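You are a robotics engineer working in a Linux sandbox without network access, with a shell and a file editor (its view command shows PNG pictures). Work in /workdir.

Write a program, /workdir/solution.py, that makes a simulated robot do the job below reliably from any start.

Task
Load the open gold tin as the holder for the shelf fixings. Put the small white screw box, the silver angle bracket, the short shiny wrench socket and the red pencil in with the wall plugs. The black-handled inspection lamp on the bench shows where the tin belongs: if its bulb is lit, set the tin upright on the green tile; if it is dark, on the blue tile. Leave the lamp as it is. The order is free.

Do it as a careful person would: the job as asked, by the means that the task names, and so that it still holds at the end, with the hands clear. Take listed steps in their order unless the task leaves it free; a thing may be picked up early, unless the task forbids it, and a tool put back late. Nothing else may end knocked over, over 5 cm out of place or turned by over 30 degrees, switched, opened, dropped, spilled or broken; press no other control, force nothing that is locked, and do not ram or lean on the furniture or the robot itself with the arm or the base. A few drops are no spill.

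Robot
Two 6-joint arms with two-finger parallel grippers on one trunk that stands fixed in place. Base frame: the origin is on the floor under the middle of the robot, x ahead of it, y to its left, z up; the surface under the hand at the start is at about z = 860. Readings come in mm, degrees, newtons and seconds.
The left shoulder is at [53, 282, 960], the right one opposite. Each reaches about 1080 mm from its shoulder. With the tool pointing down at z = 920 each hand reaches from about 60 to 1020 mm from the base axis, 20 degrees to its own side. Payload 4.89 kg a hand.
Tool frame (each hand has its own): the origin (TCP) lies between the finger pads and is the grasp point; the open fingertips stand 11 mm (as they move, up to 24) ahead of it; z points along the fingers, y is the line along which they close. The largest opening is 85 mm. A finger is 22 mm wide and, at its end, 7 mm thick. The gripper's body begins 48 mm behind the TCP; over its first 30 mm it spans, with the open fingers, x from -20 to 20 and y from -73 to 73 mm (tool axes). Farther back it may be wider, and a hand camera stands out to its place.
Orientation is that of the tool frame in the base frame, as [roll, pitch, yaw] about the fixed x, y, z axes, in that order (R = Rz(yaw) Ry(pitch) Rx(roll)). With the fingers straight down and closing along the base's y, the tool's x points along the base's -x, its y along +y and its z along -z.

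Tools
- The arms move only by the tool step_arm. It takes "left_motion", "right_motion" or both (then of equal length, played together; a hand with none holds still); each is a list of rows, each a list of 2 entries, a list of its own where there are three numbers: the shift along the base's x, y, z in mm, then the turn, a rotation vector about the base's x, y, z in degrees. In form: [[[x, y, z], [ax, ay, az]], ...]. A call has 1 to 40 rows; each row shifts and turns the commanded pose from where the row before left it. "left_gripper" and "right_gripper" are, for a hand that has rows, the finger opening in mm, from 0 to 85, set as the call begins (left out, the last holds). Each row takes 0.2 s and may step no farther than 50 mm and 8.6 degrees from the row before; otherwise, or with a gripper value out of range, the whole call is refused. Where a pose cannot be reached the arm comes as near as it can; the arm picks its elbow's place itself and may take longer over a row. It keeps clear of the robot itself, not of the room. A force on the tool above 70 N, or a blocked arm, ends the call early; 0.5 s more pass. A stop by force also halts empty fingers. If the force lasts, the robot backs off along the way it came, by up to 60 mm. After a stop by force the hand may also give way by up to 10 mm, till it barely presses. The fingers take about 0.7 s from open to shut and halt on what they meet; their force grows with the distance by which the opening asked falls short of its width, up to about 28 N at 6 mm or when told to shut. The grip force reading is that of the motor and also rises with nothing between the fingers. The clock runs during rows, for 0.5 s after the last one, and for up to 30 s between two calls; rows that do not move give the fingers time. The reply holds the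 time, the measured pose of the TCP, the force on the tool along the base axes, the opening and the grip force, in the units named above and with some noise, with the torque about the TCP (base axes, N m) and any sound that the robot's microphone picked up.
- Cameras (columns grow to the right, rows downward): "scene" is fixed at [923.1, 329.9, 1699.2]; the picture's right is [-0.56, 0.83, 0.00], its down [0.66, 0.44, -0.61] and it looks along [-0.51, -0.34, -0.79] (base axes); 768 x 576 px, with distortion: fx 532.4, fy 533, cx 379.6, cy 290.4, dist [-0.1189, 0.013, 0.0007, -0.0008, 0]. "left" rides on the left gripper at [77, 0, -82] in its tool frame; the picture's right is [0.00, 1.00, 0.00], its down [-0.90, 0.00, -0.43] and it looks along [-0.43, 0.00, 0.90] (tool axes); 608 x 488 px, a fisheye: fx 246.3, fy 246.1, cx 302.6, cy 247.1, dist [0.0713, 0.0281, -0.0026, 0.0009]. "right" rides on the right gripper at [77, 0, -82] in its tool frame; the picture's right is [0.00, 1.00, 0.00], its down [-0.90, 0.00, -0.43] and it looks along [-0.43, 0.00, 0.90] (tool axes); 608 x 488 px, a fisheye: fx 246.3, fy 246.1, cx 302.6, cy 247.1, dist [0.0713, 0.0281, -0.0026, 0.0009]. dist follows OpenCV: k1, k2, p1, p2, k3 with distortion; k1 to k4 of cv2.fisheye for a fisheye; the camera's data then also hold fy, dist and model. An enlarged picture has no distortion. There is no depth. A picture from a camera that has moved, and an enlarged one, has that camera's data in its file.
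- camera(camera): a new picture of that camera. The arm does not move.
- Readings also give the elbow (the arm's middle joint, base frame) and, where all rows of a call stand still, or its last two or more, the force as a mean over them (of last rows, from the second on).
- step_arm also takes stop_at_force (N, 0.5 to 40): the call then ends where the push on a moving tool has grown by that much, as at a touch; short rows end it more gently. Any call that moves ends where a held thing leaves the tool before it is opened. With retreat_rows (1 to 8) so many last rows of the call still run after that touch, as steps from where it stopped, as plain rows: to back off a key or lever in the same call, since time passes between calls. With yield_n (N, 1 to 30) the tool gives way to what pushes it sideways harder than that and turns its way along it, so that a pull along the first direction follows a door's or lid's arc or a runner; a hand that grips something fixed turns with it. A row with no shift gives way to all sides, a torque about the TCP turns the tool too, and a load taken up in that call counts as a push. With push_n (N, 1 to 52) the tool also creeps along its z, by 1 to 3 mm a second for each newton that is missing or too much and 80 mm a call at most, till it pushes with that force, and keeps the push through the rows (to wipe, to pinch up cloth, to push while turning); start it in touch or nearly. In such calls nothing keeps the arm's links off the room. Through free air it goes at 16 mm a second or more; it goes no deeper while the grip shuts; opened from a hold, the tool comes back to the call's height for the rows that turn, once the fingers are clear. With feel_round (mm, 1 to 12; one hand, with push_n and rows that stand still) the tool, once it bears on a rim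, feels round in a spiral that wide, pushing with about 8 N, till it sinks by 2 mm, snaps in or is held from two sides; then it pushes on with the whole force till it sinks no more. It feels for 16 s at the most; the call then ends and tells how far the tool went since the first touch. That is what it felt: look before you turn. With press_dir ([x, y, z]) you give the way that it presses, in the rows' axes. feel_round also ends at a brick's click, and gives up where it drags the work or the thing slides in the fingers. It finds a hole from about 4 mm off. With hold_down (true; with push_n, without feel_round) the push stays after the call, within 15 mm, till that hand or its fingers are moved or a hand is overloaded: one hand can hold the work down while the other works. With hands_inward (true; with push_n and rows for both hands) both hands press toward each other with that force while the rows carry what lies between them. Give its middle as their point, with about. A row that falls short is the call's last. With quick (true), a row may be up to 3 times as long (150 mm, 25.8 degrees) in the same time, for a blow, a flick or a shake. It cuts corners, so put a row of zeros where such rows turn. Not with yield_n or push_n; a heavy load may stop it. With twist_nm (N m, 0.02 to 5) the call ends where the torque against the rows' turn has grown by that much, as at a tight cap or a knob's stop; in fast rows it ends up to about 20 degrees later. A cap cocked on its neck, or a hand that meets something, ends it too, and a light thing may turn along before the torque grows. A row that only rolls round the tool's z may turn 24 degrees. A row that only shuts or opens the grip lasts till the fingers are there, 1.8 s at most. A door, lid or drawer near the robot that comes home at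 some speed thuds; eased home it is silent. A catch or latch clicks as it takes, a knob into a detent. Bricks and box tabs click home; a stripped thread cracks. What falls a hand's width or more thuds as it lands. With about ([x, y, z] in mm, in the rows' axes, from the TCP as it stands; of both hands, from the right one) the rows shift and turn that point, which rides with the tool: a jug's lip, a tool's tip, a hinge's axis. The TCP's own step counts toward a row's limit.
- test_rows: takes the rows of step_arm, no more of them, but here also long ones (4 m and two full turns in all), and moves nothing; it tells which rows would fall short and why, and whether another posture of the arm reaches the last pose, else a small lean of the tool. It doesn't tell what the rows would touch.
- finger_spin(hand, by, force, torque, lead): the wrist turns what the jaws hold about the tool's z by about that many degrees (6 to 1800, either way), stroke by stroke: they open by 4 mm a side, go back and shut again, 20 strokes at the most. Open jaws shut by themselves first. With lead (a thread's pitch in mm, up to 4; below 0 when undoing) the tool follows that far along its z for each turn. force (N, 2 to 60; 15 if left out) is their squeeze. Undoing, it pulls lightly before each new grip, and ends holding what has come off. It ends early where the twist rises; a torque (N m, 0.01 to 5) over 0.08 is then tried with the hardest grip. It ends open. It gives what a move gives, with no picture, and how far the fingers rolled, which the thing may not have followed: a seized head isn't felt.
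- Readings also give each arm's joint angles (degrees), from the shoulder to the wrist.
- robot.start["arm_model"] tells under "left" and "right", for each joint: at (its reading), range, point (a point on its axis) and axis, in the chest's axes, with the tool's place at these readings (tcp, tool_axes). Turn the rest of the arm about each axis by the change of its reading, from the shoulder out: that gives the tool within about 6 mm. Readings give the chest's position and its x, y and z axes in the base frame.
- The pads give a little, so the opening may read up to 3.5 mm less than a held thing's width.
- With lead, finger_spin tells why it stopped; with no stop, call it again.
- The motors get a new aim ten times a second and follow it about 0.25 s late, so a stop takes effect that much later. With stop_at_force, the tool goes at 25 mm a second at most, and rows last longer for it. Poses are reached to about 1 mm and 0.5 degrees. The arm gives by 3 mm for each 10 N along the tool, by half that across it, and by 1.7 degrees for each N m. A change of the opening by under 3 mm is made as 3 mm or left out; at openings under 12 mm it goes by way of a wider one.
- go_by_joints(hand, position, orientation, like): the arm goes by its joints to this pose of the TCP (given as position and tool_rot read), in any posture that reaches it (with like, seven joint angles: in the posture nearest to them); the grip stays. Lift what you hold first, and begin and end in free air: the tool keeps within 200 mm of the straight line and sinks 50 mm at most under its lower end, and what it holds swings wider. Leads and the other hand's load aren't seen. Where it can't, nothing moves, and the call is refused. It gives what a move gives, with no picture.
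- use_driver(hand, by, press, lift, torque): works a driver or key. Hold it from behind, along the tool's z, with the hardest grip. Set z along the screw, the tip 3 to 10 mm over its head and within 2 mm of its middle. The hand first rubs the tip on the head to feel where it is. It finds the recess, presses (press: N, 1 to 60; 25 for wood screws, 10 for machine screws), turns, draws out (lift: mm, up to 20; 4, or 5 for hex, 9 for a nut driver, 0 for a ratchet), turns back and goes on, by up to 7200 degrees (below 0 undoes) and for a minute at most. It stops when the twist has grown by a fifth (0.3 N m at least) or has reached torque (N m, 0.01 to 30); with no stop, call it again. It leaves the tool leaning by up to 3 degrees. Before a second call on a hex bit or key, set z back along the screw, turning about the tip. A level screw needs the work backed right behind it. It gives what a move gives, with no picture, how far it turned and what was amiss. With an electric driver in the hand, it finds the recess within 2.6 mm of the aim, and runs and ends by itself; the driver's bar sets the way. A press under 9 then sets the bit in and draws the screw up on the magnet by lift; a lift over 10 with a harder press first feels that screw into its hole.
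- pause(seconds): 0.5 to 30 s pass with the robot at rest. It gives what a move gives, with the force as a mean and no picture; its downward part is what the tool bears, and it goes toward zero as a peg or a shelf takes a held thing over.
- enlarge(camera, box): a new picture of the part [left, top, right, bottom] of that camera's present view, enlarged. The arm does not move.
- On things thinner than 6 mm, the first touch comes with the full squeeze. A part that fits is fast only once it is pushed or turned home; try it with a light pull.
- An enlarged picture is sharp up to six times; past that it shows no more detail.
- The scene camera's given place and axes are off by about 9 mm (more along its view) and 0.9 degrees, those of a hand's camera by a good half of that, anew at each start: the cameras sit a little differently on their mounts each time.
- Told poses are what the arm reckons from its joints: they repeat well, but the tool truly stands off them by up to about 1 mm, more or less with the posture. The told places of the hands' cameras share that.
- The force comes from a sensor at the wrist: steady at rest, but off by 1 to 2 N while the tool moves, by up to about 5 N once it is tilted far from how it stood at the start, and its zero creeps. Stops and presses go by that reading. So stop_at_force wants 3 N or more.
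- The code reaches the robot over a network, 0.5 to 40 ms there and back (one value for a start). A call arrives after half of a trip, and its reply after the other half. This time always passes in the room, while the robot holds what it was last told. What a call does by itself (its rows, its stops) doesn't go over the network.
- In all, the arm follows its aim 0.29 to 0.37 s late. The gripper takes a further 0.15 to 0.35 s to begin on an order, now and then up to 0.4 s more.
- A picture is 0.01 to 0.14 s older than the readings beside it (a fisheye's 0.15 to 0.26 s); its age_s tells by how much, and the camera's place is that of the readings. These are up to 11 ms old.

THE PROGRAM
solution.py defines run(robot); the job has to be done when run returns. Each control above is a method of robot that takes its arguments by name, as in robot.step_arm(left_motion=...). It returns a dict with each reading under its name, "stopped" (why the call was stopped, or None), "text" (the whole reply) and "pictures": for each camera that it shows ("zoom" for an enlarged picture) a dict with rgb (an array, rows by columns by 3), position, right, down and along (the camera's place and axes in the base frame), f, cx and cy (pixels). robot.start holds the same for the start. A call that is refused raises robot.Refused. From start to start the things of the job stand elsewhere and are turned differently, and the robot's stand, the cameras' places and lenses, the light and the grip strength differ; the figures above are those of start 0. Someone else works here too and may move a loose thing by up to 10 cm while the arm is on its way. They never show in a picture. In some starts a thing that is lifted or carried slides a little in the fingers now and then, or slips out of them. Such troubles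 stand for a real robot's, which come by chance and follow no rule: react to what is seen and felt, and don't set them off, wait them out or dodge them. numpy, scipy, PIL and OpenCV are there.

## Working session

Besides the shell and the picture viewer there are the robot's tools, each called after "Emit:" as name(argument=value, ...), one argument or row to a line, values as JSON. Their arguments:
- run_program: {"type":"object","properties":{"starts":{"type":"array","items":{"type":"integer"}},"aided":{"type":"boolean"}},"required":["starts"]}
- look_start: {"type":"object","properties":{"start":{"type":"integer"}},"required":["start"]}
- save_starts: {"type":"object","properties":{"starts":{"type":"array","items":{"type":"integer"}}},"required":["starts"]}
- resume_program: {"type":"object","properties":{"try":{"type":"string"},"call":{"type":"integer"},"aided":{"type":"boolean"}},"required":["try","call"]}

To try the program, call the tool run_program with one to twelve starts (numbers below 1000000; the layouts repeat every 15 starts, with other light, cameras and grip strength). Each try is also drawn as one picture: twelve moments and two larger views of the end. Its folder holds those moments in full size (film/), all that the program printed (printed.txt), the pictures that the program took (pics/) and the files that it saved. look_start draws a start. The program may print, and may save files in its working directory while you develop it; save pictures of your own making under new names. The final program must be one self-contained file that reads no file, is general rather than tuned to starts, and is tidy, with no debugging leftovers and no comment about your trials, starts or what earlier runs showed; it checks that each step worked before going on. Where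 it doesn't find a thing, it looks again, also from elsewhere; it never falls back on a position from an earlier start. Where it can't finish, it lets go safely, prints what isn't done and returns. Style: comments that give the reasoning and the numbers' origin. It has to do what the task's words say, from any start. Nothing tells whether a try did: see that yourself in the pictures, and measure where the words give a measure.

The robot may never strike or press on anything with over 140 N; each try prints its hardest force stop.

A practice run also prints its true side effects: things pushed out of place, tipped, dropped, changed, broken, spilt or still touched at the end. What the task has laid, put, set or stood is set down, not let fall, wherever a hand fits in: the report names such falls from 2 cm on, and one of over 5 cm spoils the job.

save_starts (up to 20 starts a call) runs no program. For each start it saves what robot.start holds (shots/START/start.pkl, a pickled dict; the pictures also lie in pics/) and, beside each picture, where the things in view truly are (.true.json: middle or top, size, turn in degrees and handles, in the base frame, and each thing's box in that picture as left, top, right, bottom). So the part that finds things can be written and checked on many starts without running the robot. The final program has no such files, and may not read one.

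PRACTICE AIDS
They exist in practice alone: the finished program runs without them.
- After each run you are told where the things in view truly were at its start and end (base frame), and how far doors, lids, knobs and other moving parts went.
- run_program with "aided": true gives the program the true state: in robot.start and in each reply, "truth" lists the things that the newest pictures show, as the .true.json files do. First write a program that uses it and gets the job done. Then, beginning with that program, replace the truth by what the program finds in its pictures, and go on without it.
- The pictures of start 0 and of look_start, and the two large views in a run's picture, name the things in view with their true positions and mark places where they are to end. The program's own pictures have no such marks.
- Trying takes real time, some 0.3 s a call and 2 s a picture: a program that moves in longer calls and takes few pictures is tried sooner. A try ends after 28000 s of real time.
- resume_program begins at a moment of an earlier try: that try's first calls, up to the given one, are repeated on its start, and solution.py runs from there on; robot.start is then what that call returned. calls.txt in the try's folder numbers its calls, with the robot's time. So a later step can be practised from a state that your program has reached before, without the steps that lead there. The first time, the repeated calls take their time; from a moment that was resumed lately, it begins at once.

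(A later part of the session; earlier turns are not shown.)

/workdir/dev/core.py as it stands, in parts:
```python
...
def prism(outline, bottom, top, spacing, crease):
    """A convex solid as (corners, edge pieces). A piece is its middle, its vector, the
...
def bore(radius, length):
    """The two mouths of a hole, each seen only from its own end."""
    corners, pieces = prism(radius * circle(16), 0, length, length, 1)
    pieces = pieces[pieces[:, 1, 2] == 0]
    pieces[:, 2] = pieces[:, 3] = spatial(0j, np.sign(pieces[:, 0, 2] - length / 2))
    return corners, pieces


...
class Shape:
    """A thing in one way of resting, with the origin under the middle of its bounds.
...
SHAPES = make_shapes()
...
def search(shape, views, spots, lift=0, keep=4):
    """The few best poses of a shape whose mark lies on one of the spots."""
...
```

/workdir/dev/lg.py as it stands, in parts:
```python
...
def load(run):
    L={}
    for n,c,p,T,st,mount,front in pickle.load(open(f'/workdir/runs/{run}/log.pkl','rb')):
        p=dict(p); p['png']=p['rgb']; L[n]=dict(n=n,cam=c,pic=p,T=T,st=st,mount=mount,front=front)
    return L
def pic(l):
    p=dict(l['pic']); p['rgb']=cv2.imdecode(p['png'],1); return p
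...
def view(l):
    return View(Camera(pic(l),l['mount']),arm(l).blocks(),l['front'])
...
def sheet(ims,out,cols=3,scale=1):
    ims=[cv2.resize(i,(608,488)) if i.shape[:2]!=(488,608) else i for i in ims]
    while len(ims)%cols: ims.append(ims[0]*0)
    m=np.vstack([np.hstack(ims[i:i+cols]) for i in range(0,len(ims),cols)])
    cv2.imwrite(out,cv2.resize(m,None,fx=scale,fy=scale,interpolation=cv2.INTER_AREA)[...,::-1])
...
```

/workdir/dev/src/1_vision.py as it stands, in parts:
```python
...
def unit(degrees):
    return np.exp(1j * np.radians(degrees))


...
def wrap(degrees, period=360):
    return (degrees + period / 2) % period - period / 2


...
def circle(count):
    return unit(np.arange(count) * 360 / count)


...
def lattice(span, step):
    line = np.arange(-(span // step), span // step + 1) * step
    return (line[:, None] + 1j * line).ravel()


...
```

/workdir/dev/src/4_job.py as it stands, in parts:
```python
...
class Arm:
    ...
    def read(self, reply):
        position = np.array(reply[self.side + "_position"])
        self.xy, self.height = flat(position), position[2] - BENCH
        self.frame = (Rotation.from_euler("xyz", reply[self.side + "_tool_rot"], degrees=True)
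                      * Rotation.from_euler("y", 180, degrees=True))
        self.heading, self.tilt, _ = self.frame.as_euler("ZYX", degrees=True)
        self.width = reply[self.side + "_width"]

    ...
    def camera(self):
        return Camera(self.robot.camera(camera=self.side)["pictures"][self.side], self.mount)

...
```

Emit:
run_program(
  starts=[1,6,13],
  aided=true,
)

```text
start 1: the program ran to its end; ended at 518 s after 314 calls; force stops 0; side effects: 20 mm wrench socket was let fall 3 cm into its place; picture: runs/009_start1/film.png
truly, at the start (base frame, mm): screw box middle [527.0, 223.0, 886.0], turned 27.0 degrees; toffee tin middle [489.0, 57.0, 899.0], turned 13.0 degrees; angle bracket middle [382.0, -255.0, 880.0], turned -30.0 degrees; 20 mm wrench socket middle [347.0, 130.0, 878.0], turned 76.0 degrees; carpenter's pencil middle [691.0, 42.0, 863.0], turned -88.0 degrees; wall tile middle [559.0, -173.0, 863.0], turned -177.0 degrees; wall plug middle [497.0, 96.0, 868.0], turned -49.0 degrees; stud finder button middle [642.0, 290.0, 891.0], slid to -0.0 (shut 0.0, open 3.0); wall plug middle [480.0, 82.0, 868.0], turned -49.0 degrees; wall plug middle [529.0, 58.0, 868.0], turned -49.0 degrees; levelling wedge middle [660.0, 145.0, 868.0], turned 180.0 degrees; wall plug middle [463.0, 68.0, 868.0], turned -49.0 degrees; wall plug middle [513.0, 44.0, 868.0], turned -49.0 degrees; stud finder middle [650.0, 290.0, 874.0], turned -90.0 degrees; wall plug middle [447.0, 53.0, 868.0], turned -49.0 degrees; wall plug middle [496.0, 30.0, 868.0], turned -49.0 degrees
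truly, at the end (base frame, mm): screw box middle [403.0, 407.0, 904.0], turned 52.0 degrees; toffee tin middle [441.0, 382.0, 906.0], turned 12.0 degrees; angle bracket middle [449.0, 335.0, 880.0], turned 118.0 degrees; carpenter's pencil middle [445.0, 388.0, 882.0], turned -123.0 degrees; wall tile middle [559.0, -173.0, 863.0], turned -177.0 degrees; wall plug middle [450.0, 421.0, 875.0], turned -50.0 degrees; wall plug middle [434.0, 403.0, 875.0], turned -52.0 degrees; wall plug middle [417.0, 390.0, 875.0], turned -52.0 degrees; wall plug middle [399.0, 376.0, 875.0], turned -52.0 degrees; wall plug middle [482.0, 383.0, 875.0], turned -50.0 degrees; wall plug middle [464.0, 369.0, 875.0], turned -49.0 degrees; wall plug middle [447.0, 355.0, 875.0], turned -50.0 degrees; wall tile middle [440.0, 380.0, 863.0], turned 180.0 degrees; wall plug middle [432.0, 340.0, 875.0], turned -50.0 degrees; battery pack middle [670.0, 670.0, 994.0], turned -90.0 degrees; damp meter button middle [642.0, 390.0, 891.0], slid to -0.0 (shut 0.0, open 3.0)
truly, parts that move: stud finder button slides from 0 (shut) to 3 (open) mm: -0 at the start, -0 to -0 on the way, -0 at the end; board screw 3 slides from 0 (shut) to 20 (open) mm: 0 at the start, 0 to 0 on the way, 0 at the end; board screw 2 slides from 0 (shut) to 20 (open) mm: 0 at the start, 0 to 0 on the way, 0 at the end; board screw 4 slides from 0 (shut) to 20 (open) mm: 0 at the start, 0 to 0 on the way, 0 at the end; board screw 1 slides from 0 (shut) to 20 (open) mm: 0 at the start, 0 to 0 on the way, 0 at the end; damp meter button slides from 0 (shut) to 3 (open) mm: -0 at the start, -0 to -0 on the way, -0 at the end; battery release catch turns from 0 (shut) to 12 (open) degrees: -0 at the start, -0 to -0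 on the way, -0 at the end; laser measure button slides from 0 (shut) to 3 (open) mm: -0 at the start, -0 to -0 on the way, -0 at the end
.
pencil: it is not in the tin.
screw box: it is not where it was.
screw box: it slipped out of the fingers.
screw box: it is not in the tin.
socket: it slipped out of the fingers.
socket: it is not in the tin.
socket: it is not where it was.
socket: it is not where it was.
socket: it is not where it was.
socket: it is not where it was.
socket: it is not where it was.
socket: it is not where it was.
socket: it is not where it was.
socket: it is not where it was.
socket: it is not where it was.
bracket: it slipped out of the fingers.
bracket: it is not in the tin.
The lamp is dark: the tin belongs on the blue tile.
socket: the socket is not to be seen.
Not done: the socket is not in the tin.

start 6: the program ran to its end; ended at 357 s after 197 calls; force stops 0; side effects: none; picture: runs/009_start6/film.png
truly, at the start (base frame, mm): screw box middle [384.0, 273.0, 886.0], turned 7.0 degrees; toffee tin middle [452.0, 102.0, 899.0], turned -180.0 degrees; angle bracket middle [470.0, -309.0, 880.0], turned -24.0 degrees; 20 mm wrench socket middle [319.0, 159.0, 878.0], turned -150.0 degrees; carpenter's pencil middle [690.0, 261.0, 863.0], turned 4.0 degrees; wall tile middle [426.0, -143.0, 863.0], turned -47.0 degrees; stud finder button middle [642.0, 340.0, 891.0], slid to -0.0 (shut 0.0, open 3.0); wall plug middle [471.0, 140.0, 868.0], turned 118.0 degrees; wall tile middle [440.0, 430.0, 863.0], turned 180.0 degrees; wall plug middle [451.0, 130.0, 868.0], turned 118.0 degrees; stud finder middle [650.0, 340.0, 874.0], turned -90.0 degrees; wall plug middle [432.0, 119.0, 868.0], turned 118.0 degrees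; damp meter button middle [642.0, 440.0, 891.0], slid to -0.0 (shut 0.0, open 3.0); wall plug middle [413.0, 109.0, 868.0], turned 118.0 degrees; wall plug middle [494.0, 96.0, 868.0], turned 118.0 degrees; levelling wedge middle [660.0, 195.0, 868.0], turned 180.0 degrees
truly, at the end (base frame, mm): screw box middle [459.0, -108.0, 907.0], turned 135.0 degrees; toffee tin middle [426.0, -141.0, 906.0], turned -179.0 degrees; angle bracket middle [380.0, -205.0, 880.0], turned -167.0 degrees; 20 mm wrench socket middle [386.0, -165.0, 883.0], turned 99.0 degrees; carpenter's pencil middle [427.0, -141.0, 882.0], turned -46.0 degrees; wall tile middle [426.0, -143.0, 863.0], turned -47.0 degrees; wall tile middle [440.0, 430.0, 863.0], turned 180.0 degrees; damp meter button middle [642.0, 440.0, 891.0], slid to -0.0 (shut 0.0, open 3.0); roller wheel middle [585.0, -630.0, 881.0], turned to 0.0 degrees (shut 0.0, open 360.0); laser measure button middle [642.0, 540.0, 891.0], slid to -0.0 (shut 0.0, open 3.0); battery release catch middle [670.0, 680.0, 996.0], turned to -0.0 degrees (shut 0.0, open 12.0); damp meter middle [646.0, 440.0, 874.0], turned -90.0 degrees; laser measure middle [650.0, 540.0, 874.0], turned -90.0 degrees; stud finder button middle [642.0, 340.0, 891.0], slid to -0.0 (shut 0.0, open 3.0); battery pack middle [670.0, 720.0, 994.0], turned -90.0 degrees; wall plug middle [426.0, -197.0, 875.0], turned 93.0 degrees
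truly, parts that move: stud finder button slides from 0 (shut) to 3 (open) mm: -0 at the start, -0 to -0 on the way, -0 at the end; damp meter button slides from 0 (shut) to 3 (open) mm: -0 at the start, -0 to -0 on the way, -0 at the end; board screw 4 slides from 0 (shut) to 20 (open) mm: 0 at the start, 0 to 0 on the way, 0 at the end; board screw 3 slides from 0 (shut) to 20 (open) mm: 0 at the start, 0 to 0 on the way, 0 at the end; board screw 2 slides from 0 (shut) to 20 (open) mm: 0 at the start, 0 to 0 on the way, 0 at the end; board screw 1 slides from 0 (shut) to 20 (open) mm: 0 at the start, 0 to 0 on the way, 0 at the end; roller wheel turns from 0 (shut) to 360 (open) degrees: 0 at the start, 0 to 0 on the way, 0 at the end; laser measure button slides from 0 (shut) to 3 (open) mm: -0 at the start, -0 to -0 on the way, -0 at the end
pencil: it slipped out of the fingers.
pencil: it is not in the tin.
screw box: it slipped out of the fingers.
screw box: it is not in the tin.
socket: it slipped out of the fingers.
socket: it is not in the tin.
bracket: it slipped out of the fingers.
bracket: it is not in the tin.
The lamp is lit: the tin belongs on the green tile.
Done: the loaded tin stands on the green tile.

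start 13: the program ran to its end; ended at 333 s after 187 calls; force stops 0; side effects: angle bracket was let fall 3 cm into its place; picture: runs/009_start13/film.png
truly, at the start (base frame, mm): screw box middle [426.0, 181.0, 886.0], turned -8.0 degrees; toffee tin middle [547.0, -11.0, 899.0], turned -2.0 degrees; angle bracket middle [518.0, -147.0, 880.0], turned -58.0 degrees; 20 mm wrench socket middle [551.0, 272.0, 878.0], turned 148.0 degrees; carpenter's pencil middle [737.0, 199.0, 863.0], turned -13.0 degrees; wall tile middle [377.0, -324.0, 863.0], turned -119.0 degrees; wall tile middle [440.0, 380.0, 863.0], turned -180.0 degrees; wall plug middle [527.0, -49.0, 868.0], turned -64.0 degrees; stud finder button middle [642.0, 290.0, 891.0], slid to -0.0 (shut 0.0, open 3.0); wall plug middle [505.0, -4.0, 868.0], turned -64.0 degrees; wall plug middle [547.0, -39.0, 868.0], turned -64.0 degrees; wall plug middle [525.0, 6.0, 868.0], turned -64.0 degrees; wall plug middle [567.0, -29.0, 868.0], turned -64.0 degrees
truly, at the end (base frame, mm): screw box middle [346.0, -355.0, 903.0], turned 42.0 degrees; toffee tin middle [379.0, -324.0, 906.0], turned -2.0 degrees; angle bracket middle [361.0, -379.0, 950.0], turned -67.0 degrees; 20 mm wrench socket middle [419.0, -297.0, 887.0], turned 148.0 degrees; carpenter's pencil middle [379.0, -322.0, 882.0], turned -47.0 degrees; wall tile middle [377.0, -324.0, 863.0], turned -119.0 degrees; wall plug middle [379.0, -352.0, 875.0], turned -64.0 degrees; wall tile middle [440.0, 380.0, 863.0], turned -180.0 degrees; wall plug middle [418.0, -333.0, 875.0], turned -64.0 degrees; wall plug middle [339.0, -317.0, 875.0], turned -64.0 degrees; wall plug middle [357.0, -307.0, 875.0], turned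 -64.0 degrees; wall plug middle [377.0, -297.0, 875.0], turned -64.0 degrees; wall plug middle [396.0, -288.0, 875.0], turned -64.0 degrees; battery gauge button middle [614.0, 690.0, 985.0], slid to -0.0 (shut 0.0, open 3.0); battery release catch middle [670.0, 630.0, 996.0], turned to -0.0 degrees (shut 0.0, open 12.0); laser measure button middle [642.0, 490.0, 891.0], slid to -0.0 (shut 0.0, open 3.0)
truly, parts that move: stud finder button slides from 0 (shut) to 3 (open) mm: -0 at the start, -0 to -0 on the way, -0 at the end; roller wheel turns from 0 (shut) to 360 (open) degrees: 0 at the start, 0 to 0 on the way, 0 at the end; board screw 3 slides from 0 (shut) to 20 (open) mm: 0 at the start, 0 to 0 on the way, 0 at the end; board screw 4 slides from 0 (shut) to 20 (open) mm: 0 at the start, 0 to 0 on the way, 0 at the end; board screw 2 slides from 0 (shut) to 20 (open) mm: 0 at the start, 0 to 0 on the way, 0 at the end; board screw 1 slides from 0 (shut) to 20 (open) mm: 0 at the start, 0 to 0 on the way, 0 at the end; damp meter button slides from 0 (shut) to 3 (open) mm: -0 at the start, -0 to -0 on the way, -0 at the end; battery release catch turns from 0 (shut) to 12 (open) degrees: -0 at the start, -0 to -0 on the way, -0 at the end
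pencil: it slipped out of the fingers.
pencil: it is not in the tin.
screw box: it slipped out of the fingers.
screw box: it is not in the tin.
socket: it slipped out of the fingers.
socket: it is not in the tin.
socket: it is not where it was.
socket: it is not where it was.
bracket: it slipped out of the fingers.
The lamp is lit: the tin belongs on the green tile.
Done: the loaded tin stands on the green tile.
```

```bash
cd /workdir/dev; cat > lamps.py <<'E'
from lg import *
import re
ims=[]
for r in sys.argv[1:]:
    r=r.split('/')[-1]; t=open(f'/workdir/runs/{r}/out.txt').read(); L=load(r)
    for n,v in re.findall(r'#(\d+) pic zoom\n  bulb_is_lit\(.\) -> (\w+)',t):
        im=cv2.resize(pic(L[int(n)])['rgb'],(608,488)); cv2.putText(im,r+' '+v,(5,30),0,1,(0,255,0),2); ims.append(im)
sheet(ims,'m0.png',4,0.6)
E
python3 lamps.py ../runs/009* ../runs/007* ../runs/006*; grep -E "socket" ../runs/009_start1/out.txt | cut -c1-200 | sed -n 4,26p;
```

```text
  plan_grasp(<socket 347,131 y6 l0 s0.82 E0.9/-0/t0>) -> G(347,131 h-24 z40 o44 room40) 0s
  refine in reach_down <socket 347,130 y7 l0 s0.73 E0.6/0/t0> shift 0.4
    #108 194s l 347.0,130.7 z145.6 h-24 F[-0.4, -0.1, -0.8] w25.5 g34   socket[0, 0, -23] y76 t0
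  plan_place(<socket 0,0 y-330 l-40 s0.82 E370.9/0/t0>) -> [543,70 371.9] 0s
    #109 197s l 428.2,105.1 z145.2 h-24 F[-1.5, 0.7, 0.1] w25.5 g34   socket[4, -1, -22] y76 t10
    #110 199s l 428.1,105.1 z145.2 h-24 F[-1.5, 0.4, 0.5] w85.1 g0   socket[439, 106, 938] y78 t7
socket: it slipped out of the fingers.
socket: it is not in the tin.
  sightings(socket) -> [<socket(0, 90) 604,305 y36 l0 s0.53 E258.7/-42/t7> <socket(0, 90) 610,303 y136 l0 s0.49 E261.1/58/t7> <socket 600,298 y-6 l0 s0.48 E250.0/0/t7>] 0s
  sightings(socket) -> [<socket(0, 90) 609,498 y93 l0 s0.28 E427.7/15/t7> <socket 606,495 y-0 l0 s0.27 E423.7/0/t7>] 0s
  sightings(socket) -> [<socket(0, 90) 678,384 y90 l0 s0.37 E366.4/12/t7> <socket(0, 90) 605,315 y-1 l0 s0.30 E267.0/-79/t7>] 0s
  sightings(socket) -> [] 0s
  sightings(socket) -> [<socket(0, 90) 382,-255 y144 l0 s0.43 E365.2/66/t7>] 1s
  sightings(socket) -> [<socket(0, 90) 383,-251 y153 l0 s0.65 E361.4/75/t7> <socket 588,-235 y12 l7 s0.42 E372.2/0/t7> <socket(0, 90) 381,-244 y66 l0 s0.41 E355.1/-12/t7>] 0s
  sightings(socket) -> [<socket(0, 90) 382,-251 y150 l0 s0.54 E361.1/72/t7> <socket(0, 90) 390,-248 y60 l0 s0.45 E357.7/-18/t7> <socket(0, 90) 383,-245 y66 l0 s0.42 E355.2/-12/t7>] 0s
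  plan_grasp(<socket(0, 90) 382,-251 y150 l0 s0.54 E361.1/72/t7>) -> G(382,-251 h-30 z27 o44 room9) 0s
  refine in reach_down <socket(0, 90) 376,-248 y135 l0 s0.33 E359.3/57/t7> shift 10.4
socket: it is not where it was.
  sightings(socket) -> [<socket(0, 90) 383,-252 y151 l0 s0.63 E362.3/73/t7> <socket 588,-235 y-13 l7 s0.47 E371.7/-0/t7> <socket(0, 90) 390,-250 y59 l0 s0.43 E358.8/-19/t7>] 0s
  sightings(socket) -> [<socket(0, 90) 382,-251 y151 l0 s0.49 E361.5/73/t7> <socket(0, 90) 390,-248 y60 l0 s0.45 E357.8/-18/t7>] 0s
  plan_grasp(<socket(0, 90) 382,-251 y151 l0 s0.49 E361.5/73/t7>) -> G(382,-251 h-29 z27 o44 room10) 0s
  refine in reach_down <socket(0, 90) 377,-248 y148 l0 s0.38 E358.9/70/t7> shift 6.2
socket: it is not where it was.
```

View /workdir/dev/m0.png

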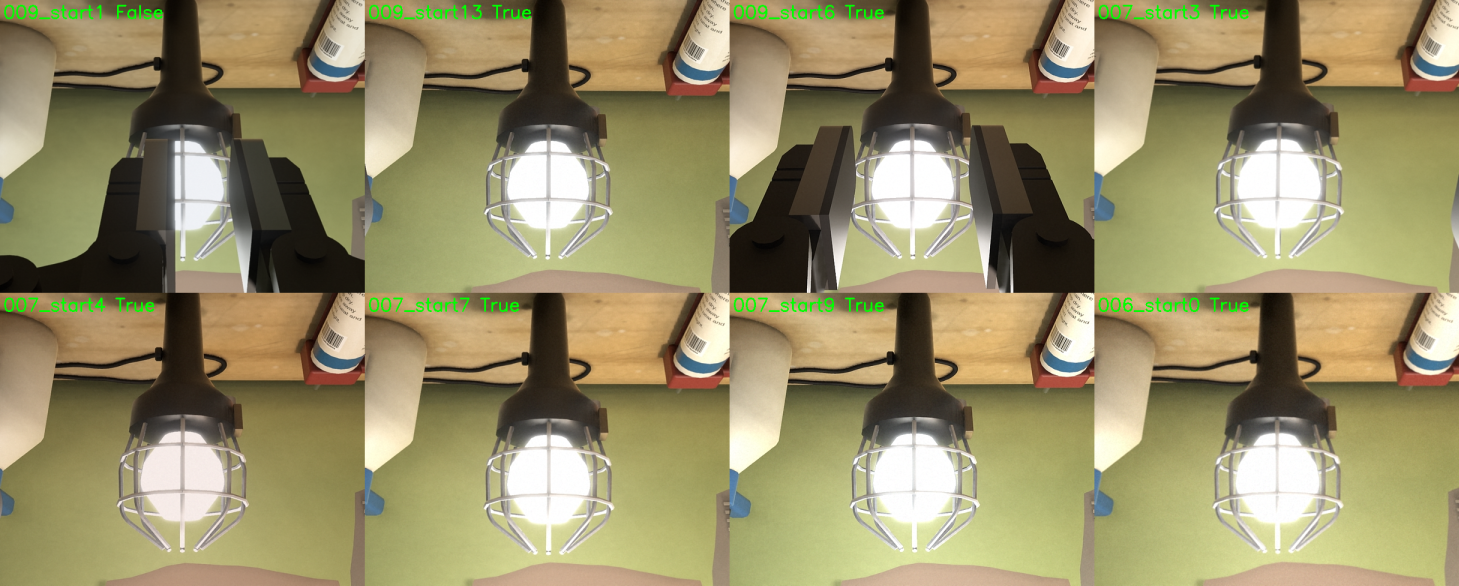

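View /workdir/runs/009_start1/film.png

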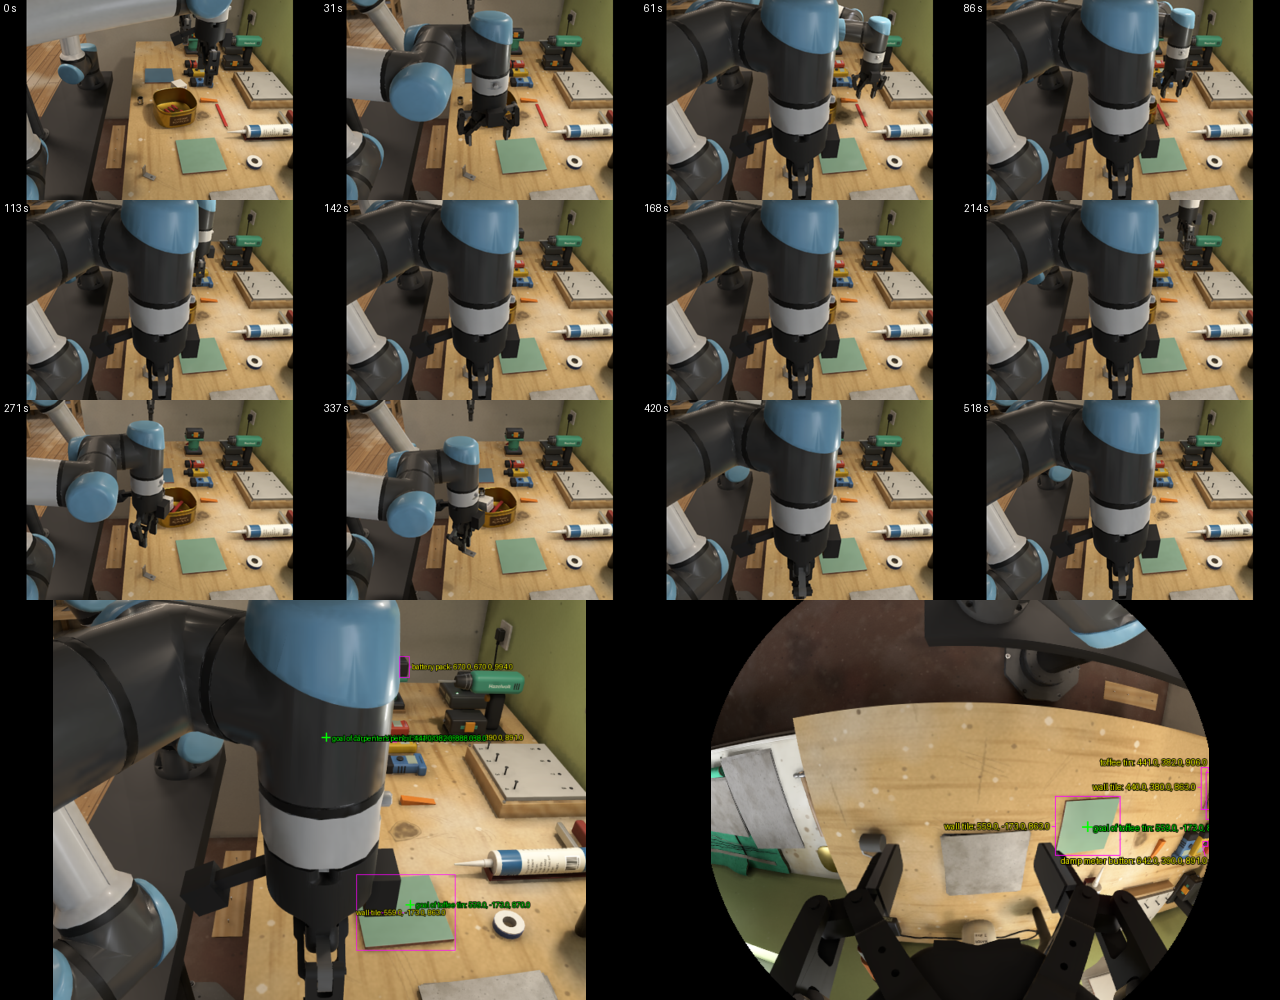

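```bash
cd /workdir/dev; cat > zooms.py <<'E'
from lg import *
import re
ims=[]; pat=sys.argv[1]
for r in sys.argv[2:]:
    r=r.split('/')[-1]; t=open(f'/workdir/runs/{r}/out.txt').read(); L=load(r)
    for n,line in re.findall(r'#(\d+) pic \w+\n(.*)',t):
        if re.search(pat,line):
            print(r[-3:],n,line[:190])
            im=cv2.resize(pic(L[int(n)])['rgb'],(608,488)); cv2.putText(im,r+' '+n,(5,30),0,1,(0,255,0),2); ims.append(im)
sheet(ims[:16],'m0.png',4,0.6)
E
python3 zooms.py '(sightings.(socket|bracket). -> .|reach_down )<(socket|bracket)[^>]*t[1-9][0-9]+>' 009_start6 009_start13; grep -E "sightings.bracket|sightings.screw" ../runs/009_start1/out.txt | cut -c1-150
```

```text
rt6 112   sightings(socket) -> [<socket(0, 90) 419,239 y101 l0 s0.40 E2.3/-79/t90> <socket(0, 90) 414,233 y170 l0 s0.30 E9.4/-10/t90> <socket(0, 90) 422,238 y57 l0 s0.30 E1.6/57/t90>] 0s
rt6 115   sightings(socket) -> [<socket(0, 90) 590,437 y154 l0 s0.51 E260.4/-26/t90> <socket(0, 90) 595,446 y23 l0 s0.43 E270.1/23/t90> <socket(0, 90) 423,238 y76 l0 s0.43 E2.0/76/t90>] 0s
rt6 117   sightings(socket) -> [<socket(0, 90) 416,244 y77 l0 s0.53 E7.7/77/t90> <socket(0, 90) 610,535 y95 l0 s0.31 E351.3/-85/t90> <socket(0, 90) 604,556 y-1 l0 s0.27 E366.1/-1/t90>] 0s
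rt6 118   sightings(socket) -> [<socket(0, 90) 423,240 y92 l0 s0.47 E2.0/-88/t90>] 0s
rt6 121   refine in reach_down <socket(0, 90) 421,240 y86 l0 s0.52 E1.0/86/t90> shift 3.0
rt6 149   sightings(bracket) -> [<bracket 431,-177 y315 l7 s0.49 E3.6/-178/t90> <bracket 426,-176 y128 l7 s0.47 E2.5/-5/t90> <bracket(-90, 0) 499,-150 y138 l7 s0.36 E76.6/5/t90>] 0s
rt6 150   sightings(bracket) -> [<bracket 429,-177 y131 l7 s0.95 E1.8/-2/t90> <bracket 431,-178 y313 l7 s0.75 E2.8/-180/t90> <bracket(0, 135) 434,-184 y129 l7 s0.50 E8.8/-4/t90>] 0s
rt6 153   refine in reach_down <bracket 430,-177 y132 l7 s0.52 E2.7/-1/t90> shift 1.3
t13 103   sightings(socket) -> [<socket(0, 90) 539,149 y42 l0 s0.46 E2.8/-81/t90> <socket(0, 90) 531,151 y106 l0 s0.36 E5.3/-17/t90>] 0s
t13 105   sightings(socket) -> [<socket(0, 90) 529,150 y31 l0 s0.50 E6.7/88/t90> <socket 524,147 y-10 l0 s0.36 E12.0/-0/t90> <socket(0, 90) 532,150 y114 l0 s0.33 E3.6/-9/t90>] 0s
t13 106   sightings(socket) -> [<socket(0, 90) 529,150 y32 l0 s0.60 E7.0/89/t90> <socket(0, 90) 539,148 y33 l0 s0.52 E3.2/90/t90> <socket 524,148 y4 l0 s0.39 E11.8/0/t90>] 0s
t13 109   refine in reach_down <socket(0, 90) 538,148 y31 l0 s0.52 E1.9/88/t90> shift 9.0
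t13 112   sightings(socket) -> [<socket(0, 90) 529,150 y30 l0 s0.49 E7.5/87/t90> <socket 524,147 y-4 l0 s0.39 E11.8/0/t90> <socket(0, 90) 532,151 y115 l0 s0.33 E3.9/-8/t90>] 0s
t13 113   sightings(socket) -> [<socket(0, 90) 528,152 y34 l0 s0.61 E8.3/-89/t90> <socket(0, 90) 539,148 y33 l0 s0.51 E3.1/90/t90> <socket(0, 90) 528,145 y125 l0 s0.48 E9.2/2/t90>] 0s
t13 116   refine in reach_down <socket(0, 90) 532,149 y24 l0 s0.40 E4.5/81/t90> shift 6.1
t13 119   sightings(socket) -> [<socket(0, 90) 539,148 y40 l0 s0.48 E2.7/-83/t90> <socket 525,148 y-4 l0 s0.38 E11.0/-0/t90> <socket(0, 90) 528,143 y120 l0 s0.36 E9.7/-3/t90>] 0s
t13 120   sightings(socket) -> [<socket(0, 90) 528,152 y34 l0 s0.63 E8.0/-89/t90> <socket(0, 90) 539,149 y33 l0 s0.51 E3.2/90/t90> <socket(0, 90) 528,145 y124 l0 s0.48 E9.0/1/t90>] 0s
t13 123   refine in reach_down <socket(0, 90) 530,150 y35 l0 s0.40 E6.1/-88/t90> shift 2.6
t13 153   sightings(bracket) -> [<bracket 726,-95 y194 l0 s0.39 E198.7/-100/t11> <bracket 343,-99 y50 l0 s0.34 E190.3/116/t11> <bracket 349,-87 y335 l0 s0.31 E182.5/41/t11>] 0s
t13 155   sightings(bracket) -> [<bracket(-90, 0) 701,-73 y351 l0 s0.44 E171.5/57/t11> <bracket(0, 135) 746,-230 y19 l0 s0.42 E272.0/85/t11> <bracket 731,-209 y59 l0 s0.37 E248.2/125/t11>] 0s
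t13 156   sightings(bracket) -> [<bracket(0, 135) 704,-83 y-3 l0 s0.39 E174.6/63/t11> <bracket(-90, 0) 696,-71 y-5 l0 s0.35 E165.9/61/t11> <bracket(-90, 0) 693,-108 y174 l0 s0.35 E168.7/-120/t11>] 0
  sightings(screw box) -> [<screw box 527,223 y27 l0 s0.86 E0.5/-0/t0> <screw box 527,224 y111 l0 s0.48 E0.5/84/t0>] 1s
  sightings(bracket) -> [<bracket 382,-253 y331 l0 s0.83 E1.6/1/t0> <bracket 382,-254 y149 l0 s0.61 E1.5/179/t0>] 1s
  sightings(screw box) -> [<screw box 527,223 y27 l0 s0.97 E0.5/-0/t0> <screw box 531,222 y117 l0 s0.42 E4.0/90/t0> <screw box 535,207 y26 l0 s0.35 E1
  sightings(screw box) -> [<screw box 527,224 y27 l0 s0.98 E0.8/-0/t0> <screw box 526,220 y117 l0 s0.42 E3.6/-90/t0>] 0s
  sightings(screw box) -> [<screw box 462,239 y27 l0 s0.89 E1.0/-0/t0> <screw box 457,237 y27 l0 s0.63 E7.0/-0/t0> <screw box 461,237 y118 l0 s0.51 E4
  sightings(screw box) -> [<screw box 462,240 y27 l0 s0.99 E0.6/0/t0> <screw box 462,236 y117 l0 s0.48 E3.9/-90/t0> <screw box 453,257 y27 l0 s0.37 E1
  sightings(screw box) -> [<screw box 462,241 y27 l0 s0.98 E0.8/0/t0> <screw box 461,237 y117 l0 s0.47 E3.9/-90/t0>] 0s
  sightings(screw box) -> [<screw box 490,207 y28 l0 s0.96 E1.1/-0/t0> <screw box 493,205 y116 l0 s0.46 E2.8/88/t0> <screw box 500,188 y28 l0 s0.42 E2
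  sightings(screw box) -> [<screw box 491,207 y27 l0 s0.95 E0.8/-1/t0> <screw box 494,205 y116 l0 s0.44 E3.3/88/t0> <screw box 479,200 y28 l0 s0.42 E1
  sightings(screw box) -> [<screw box 491,207 y28 l0 s0.96 E0.8/-0/t0> <screw box 493,210 y118 l0 s0.45 E4.3/-90/t0> <screw box 499,190 y28 l0 s0.42 E
  sightings(bracket) -> [<bracket 383,-254 y332 l0 s0.73 E1.5/2/t0> <bracket 376,-250 y144 l0 s0.58 E7.7/174/t0> <bracket 386,-255 y150 l0 s0.55 E3.5/
  sightings(bracket) -> [<bracket 383,-254 y328 l0 s0.84 E1.9/-2/t0> <bracket 386,-256 y151 l0 s0.62 E4.0/-179/t0> <bracket 375,-249 y144 l0 s0.55 E9.
  sightings(bracket) -> [<bracket(-90, 0) 469,-163 y285 l0 s0.74 E1.8/-1/t90> <bracket(-90, 0) 460,-126 y105 l0 s0.49 E37.2/179/t90> <bracket(-90, 0) 
  sightings(bracket) -> [<bracket(-90, 0) 469,-162 y287 l0 s0.69 E2.1/1/t90> <bracket(-90, 0) 461,-164 y191 l0 s0.48 E6.3/-95/t90> <bracket 452,-166 y
  sightings(bracket) -> [<bracket(-90, 0) 469,-161 y287 l0 s0.74 E2.6/1/t90> <bracket(-90, 0) 461,-125 y97 l0 s0.55 E38.3/171/t90> <bracket(-90, 0) 46
```

View /workdir/dev/m0.png

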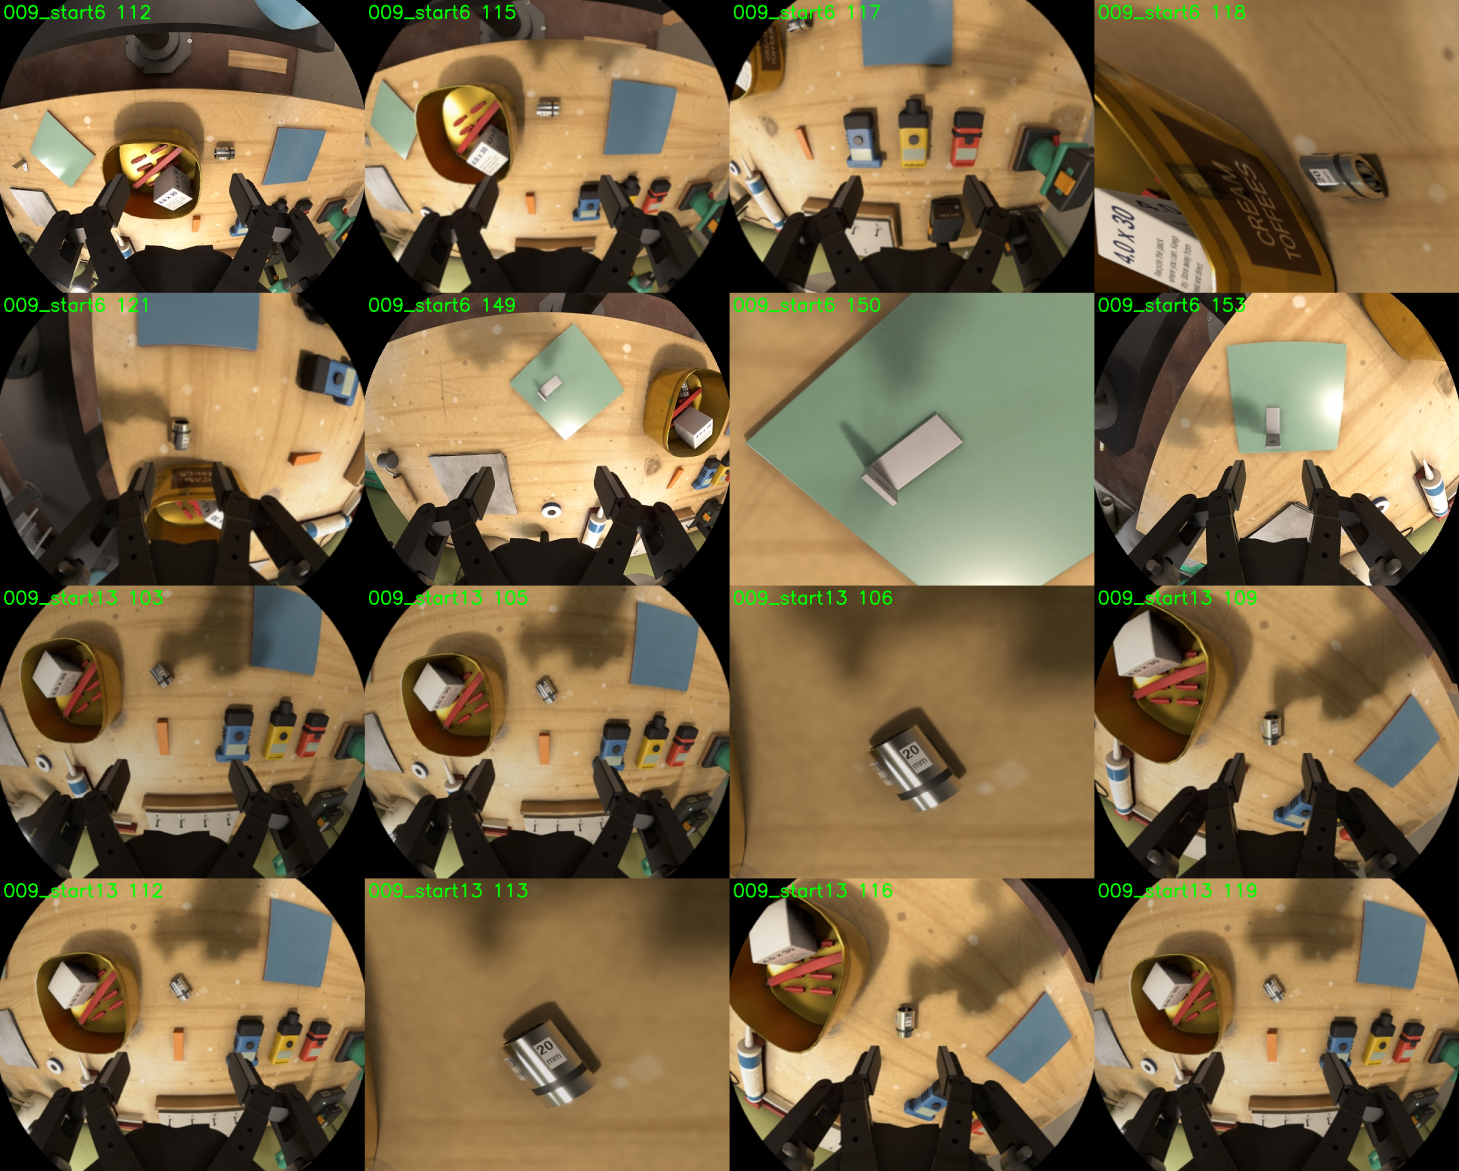

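```bash
cd /workdir/dev; cat > t14.py <<'E'
from lg import *
C=[('009_start6',n) for n in (112,115,117,118,121)]+[('009_start13',n) for n in (103,105,106,109,113,116,120)]
L8=load('008_start7'); C+=[('008_start7',n) for n in L8 if 100<n<110]
def st(r1,r2,z,cr,b=True): return Shape("steel",[prism(r1*circle(16),z,36,9,cr),prism(r2*circle(16),0,z,9,cr)]+([bore(9.5,36)] if b else []),(0,0,18),7,360,2.5,(),(0,90))
def st2(r1,r2,z,cr):
    a=prism(r1*circle(16),z,36,9,cr); b=prism(r2*circle(16),0,z,9,cr)
    a=(a[0],a[1][a[1][:,0,2]>z+.1]); b=(b[0],b[1][b[1][:,0,2]<z-.1])
    return Shape("steel",[a,b,bore(9.5,36)],(0,0,18),7,360,2.5,(),(0,90))
S=[SHAPES['socket'][1],Shape("steel",[prism(11*circle(16),0,36,9,.7),bore(9.5,36)],(0,0,18),7,180,2.5,(),(0,90)),Shape("steel",[prism(9.5*circle(16),0,36,9,.7),bore(9.5,36)],(0,0,18),6,180,2.5,(),(0,90)),st2(13,10.5,9,.7),st2(11.5,9.5,9,.7),SHAPES['socket'][0]]
LL={}
for r,n in C:
    l=LL.setdefault(r,load(r))[n]; v=view(l); t=l['T']['socket']; xy=complex(*t['centre'][:2]); o=[]
    for s in S:
        p=max(search(s,[v],xy+lattice(30,3.75),lift=13-s.height/2 if s.height<30 else 0),key=lambda p:p.score); d=(p.xy-xy)/unit(t['yaw']+90)
        o.append('%.2f %3.0f,%3.0f y%3.0f'%(p.score,d.real,d.imag,wrap(p.yaw-t['yaw']-90,180)))
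    print(r[-2:],n,'f' if v.camera.fisheye else 'Z',' | '.join(o))
E
python3 t14.py
```

```text
t6 112 f 0.42   0, -4 y  2 | 0.45   1,  0 y -7 | 0.49  -4,  4 y 11 | 0.51   1,  2 y -6 | 0.49   0,  3 y -7 | 0.24  12, -8 y 75
t6 115 f 0.51  -2, -8 y -2 | 0.59   1,  2 y -0 | 0.52  -2,-11 y -0 | 0.53  -2, -9 y -4 | 0.58   1,  2 y  1 | 0.39   7, -0 y-89
t6 117 f 0.45  14, -5 y -4 | 0.57  12, -3 y -4 | 0.64  11, -2 y -2 | 0.58  12, -4 y -7 | 0.61  11, -2 y -5 | 0.38 -10, -5 y 79
t6 118 Z 0.55  -1,  1 y  2 | 0.55   2, -1 y -2 | 0.50   2, -1 y -1 | 0.56  -1,  1 y -0 | 0.55   1, -0 y -2 | 0.29  -5,  7 y 86
t6 121 f 0.53  -1, -0 y -2 | 0.59  -0,  1 y -1 | 0.56   3,  0 y  3 | 0.59  -0, -0 y -2 | 0.62  -0, -0 y -2 | 0.43  -0,  2 y 81
13 103 f 0.45   2,  6 y -4 | 0.61   1, -2 y  1 | 0.61   1, -1 y -0 | 0.57   2, -3 y  7 | 0.62   2, -2 y  6 | 0.37  -5,  1 y-37
13 105 f 0.51  -6,  5 y -3 | 0.54  -6,  6 y -4 | 0.54  -5,  8 y  2 | 0.52  -5,  5 y -5 | 0.57  -6,  6 y  1 | 0.43 -10,  4 y-40
13 106 Z 0.60  -5,  6 y  1 | 0.71   2, -0 y -0 | 0.73   2, -0 y  0 | 0.62  -5,  6 y  2 | 0.64  -5,  7 y -2 | 0.49 -11,  6 y-29
13 109 f 0.53   1, -1 y  0 | 0.57   1, -0 y  0 | 0.55   2,  1 y  1 | 0.59   1, -1 y -3 | 0.59   1, -1 y -1 | 0.46  -9,  4 y-28
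13 113 Z 0.64  -5,  6 y  2 | 0.64  -5,  8 y  2 | 0.71   3, -1 y -0 | 0.65  -5,  7 y  2 | 0.68   3, -0 y  0 | 0.49 -11,  6 y-29
13 116 f 0.47   1,  3 y  1 | 0.59   1, -0 y  0 | 0.50  -5,  1 y -1 | 0.54   1, -2 y -2 | 0.55   1, -1 y  0 | 0.45  -9,  4 y-29
13 120 Z 0.65  -5,  6 y  2 | 0.70   3, -0 y  0 | 0.72   3, -1 y  0 | 0.64  -5,  6 y  2 | 0.65  -4,  8 y  3 | 0.50 -11,  6 y-27
t7 102 f 0.48  -1, -3 y -4 | 0.62   0, -1 y  4 | 0.59   1,  0 y -3 | 0.64   1, -0 y  3 | 0.68   2, -1 y  3 | 0.36   3,  1 y-80
t7 105 f 0.47   1, -2 y  4 | 0.55  -0,  0 y -1 | 0.51   2,  2 y -2 | 0.57   2, -2 y  3 | 0.57  -0, -0 y -1 | 0.36  -4, -5 y 90
t7 106 Z 0.59  -0, -2 y  0 | 0.63  -1,  0 y -2 | 0.66  -1,  0 y -2 | 0.61  -0, -2 y  7 | 0.59  -0, -0 y -2 | 0.26  -5, -5 y-80
t7 109 f 0.59   1, -2 y  2 | 0.64   1, -2 y  2 | 0.47   2, -1 y -2 | 0.66   1, -2 y  3 | 0.62   1, -3 y  4 | 0.34   2, -4 y-74
```

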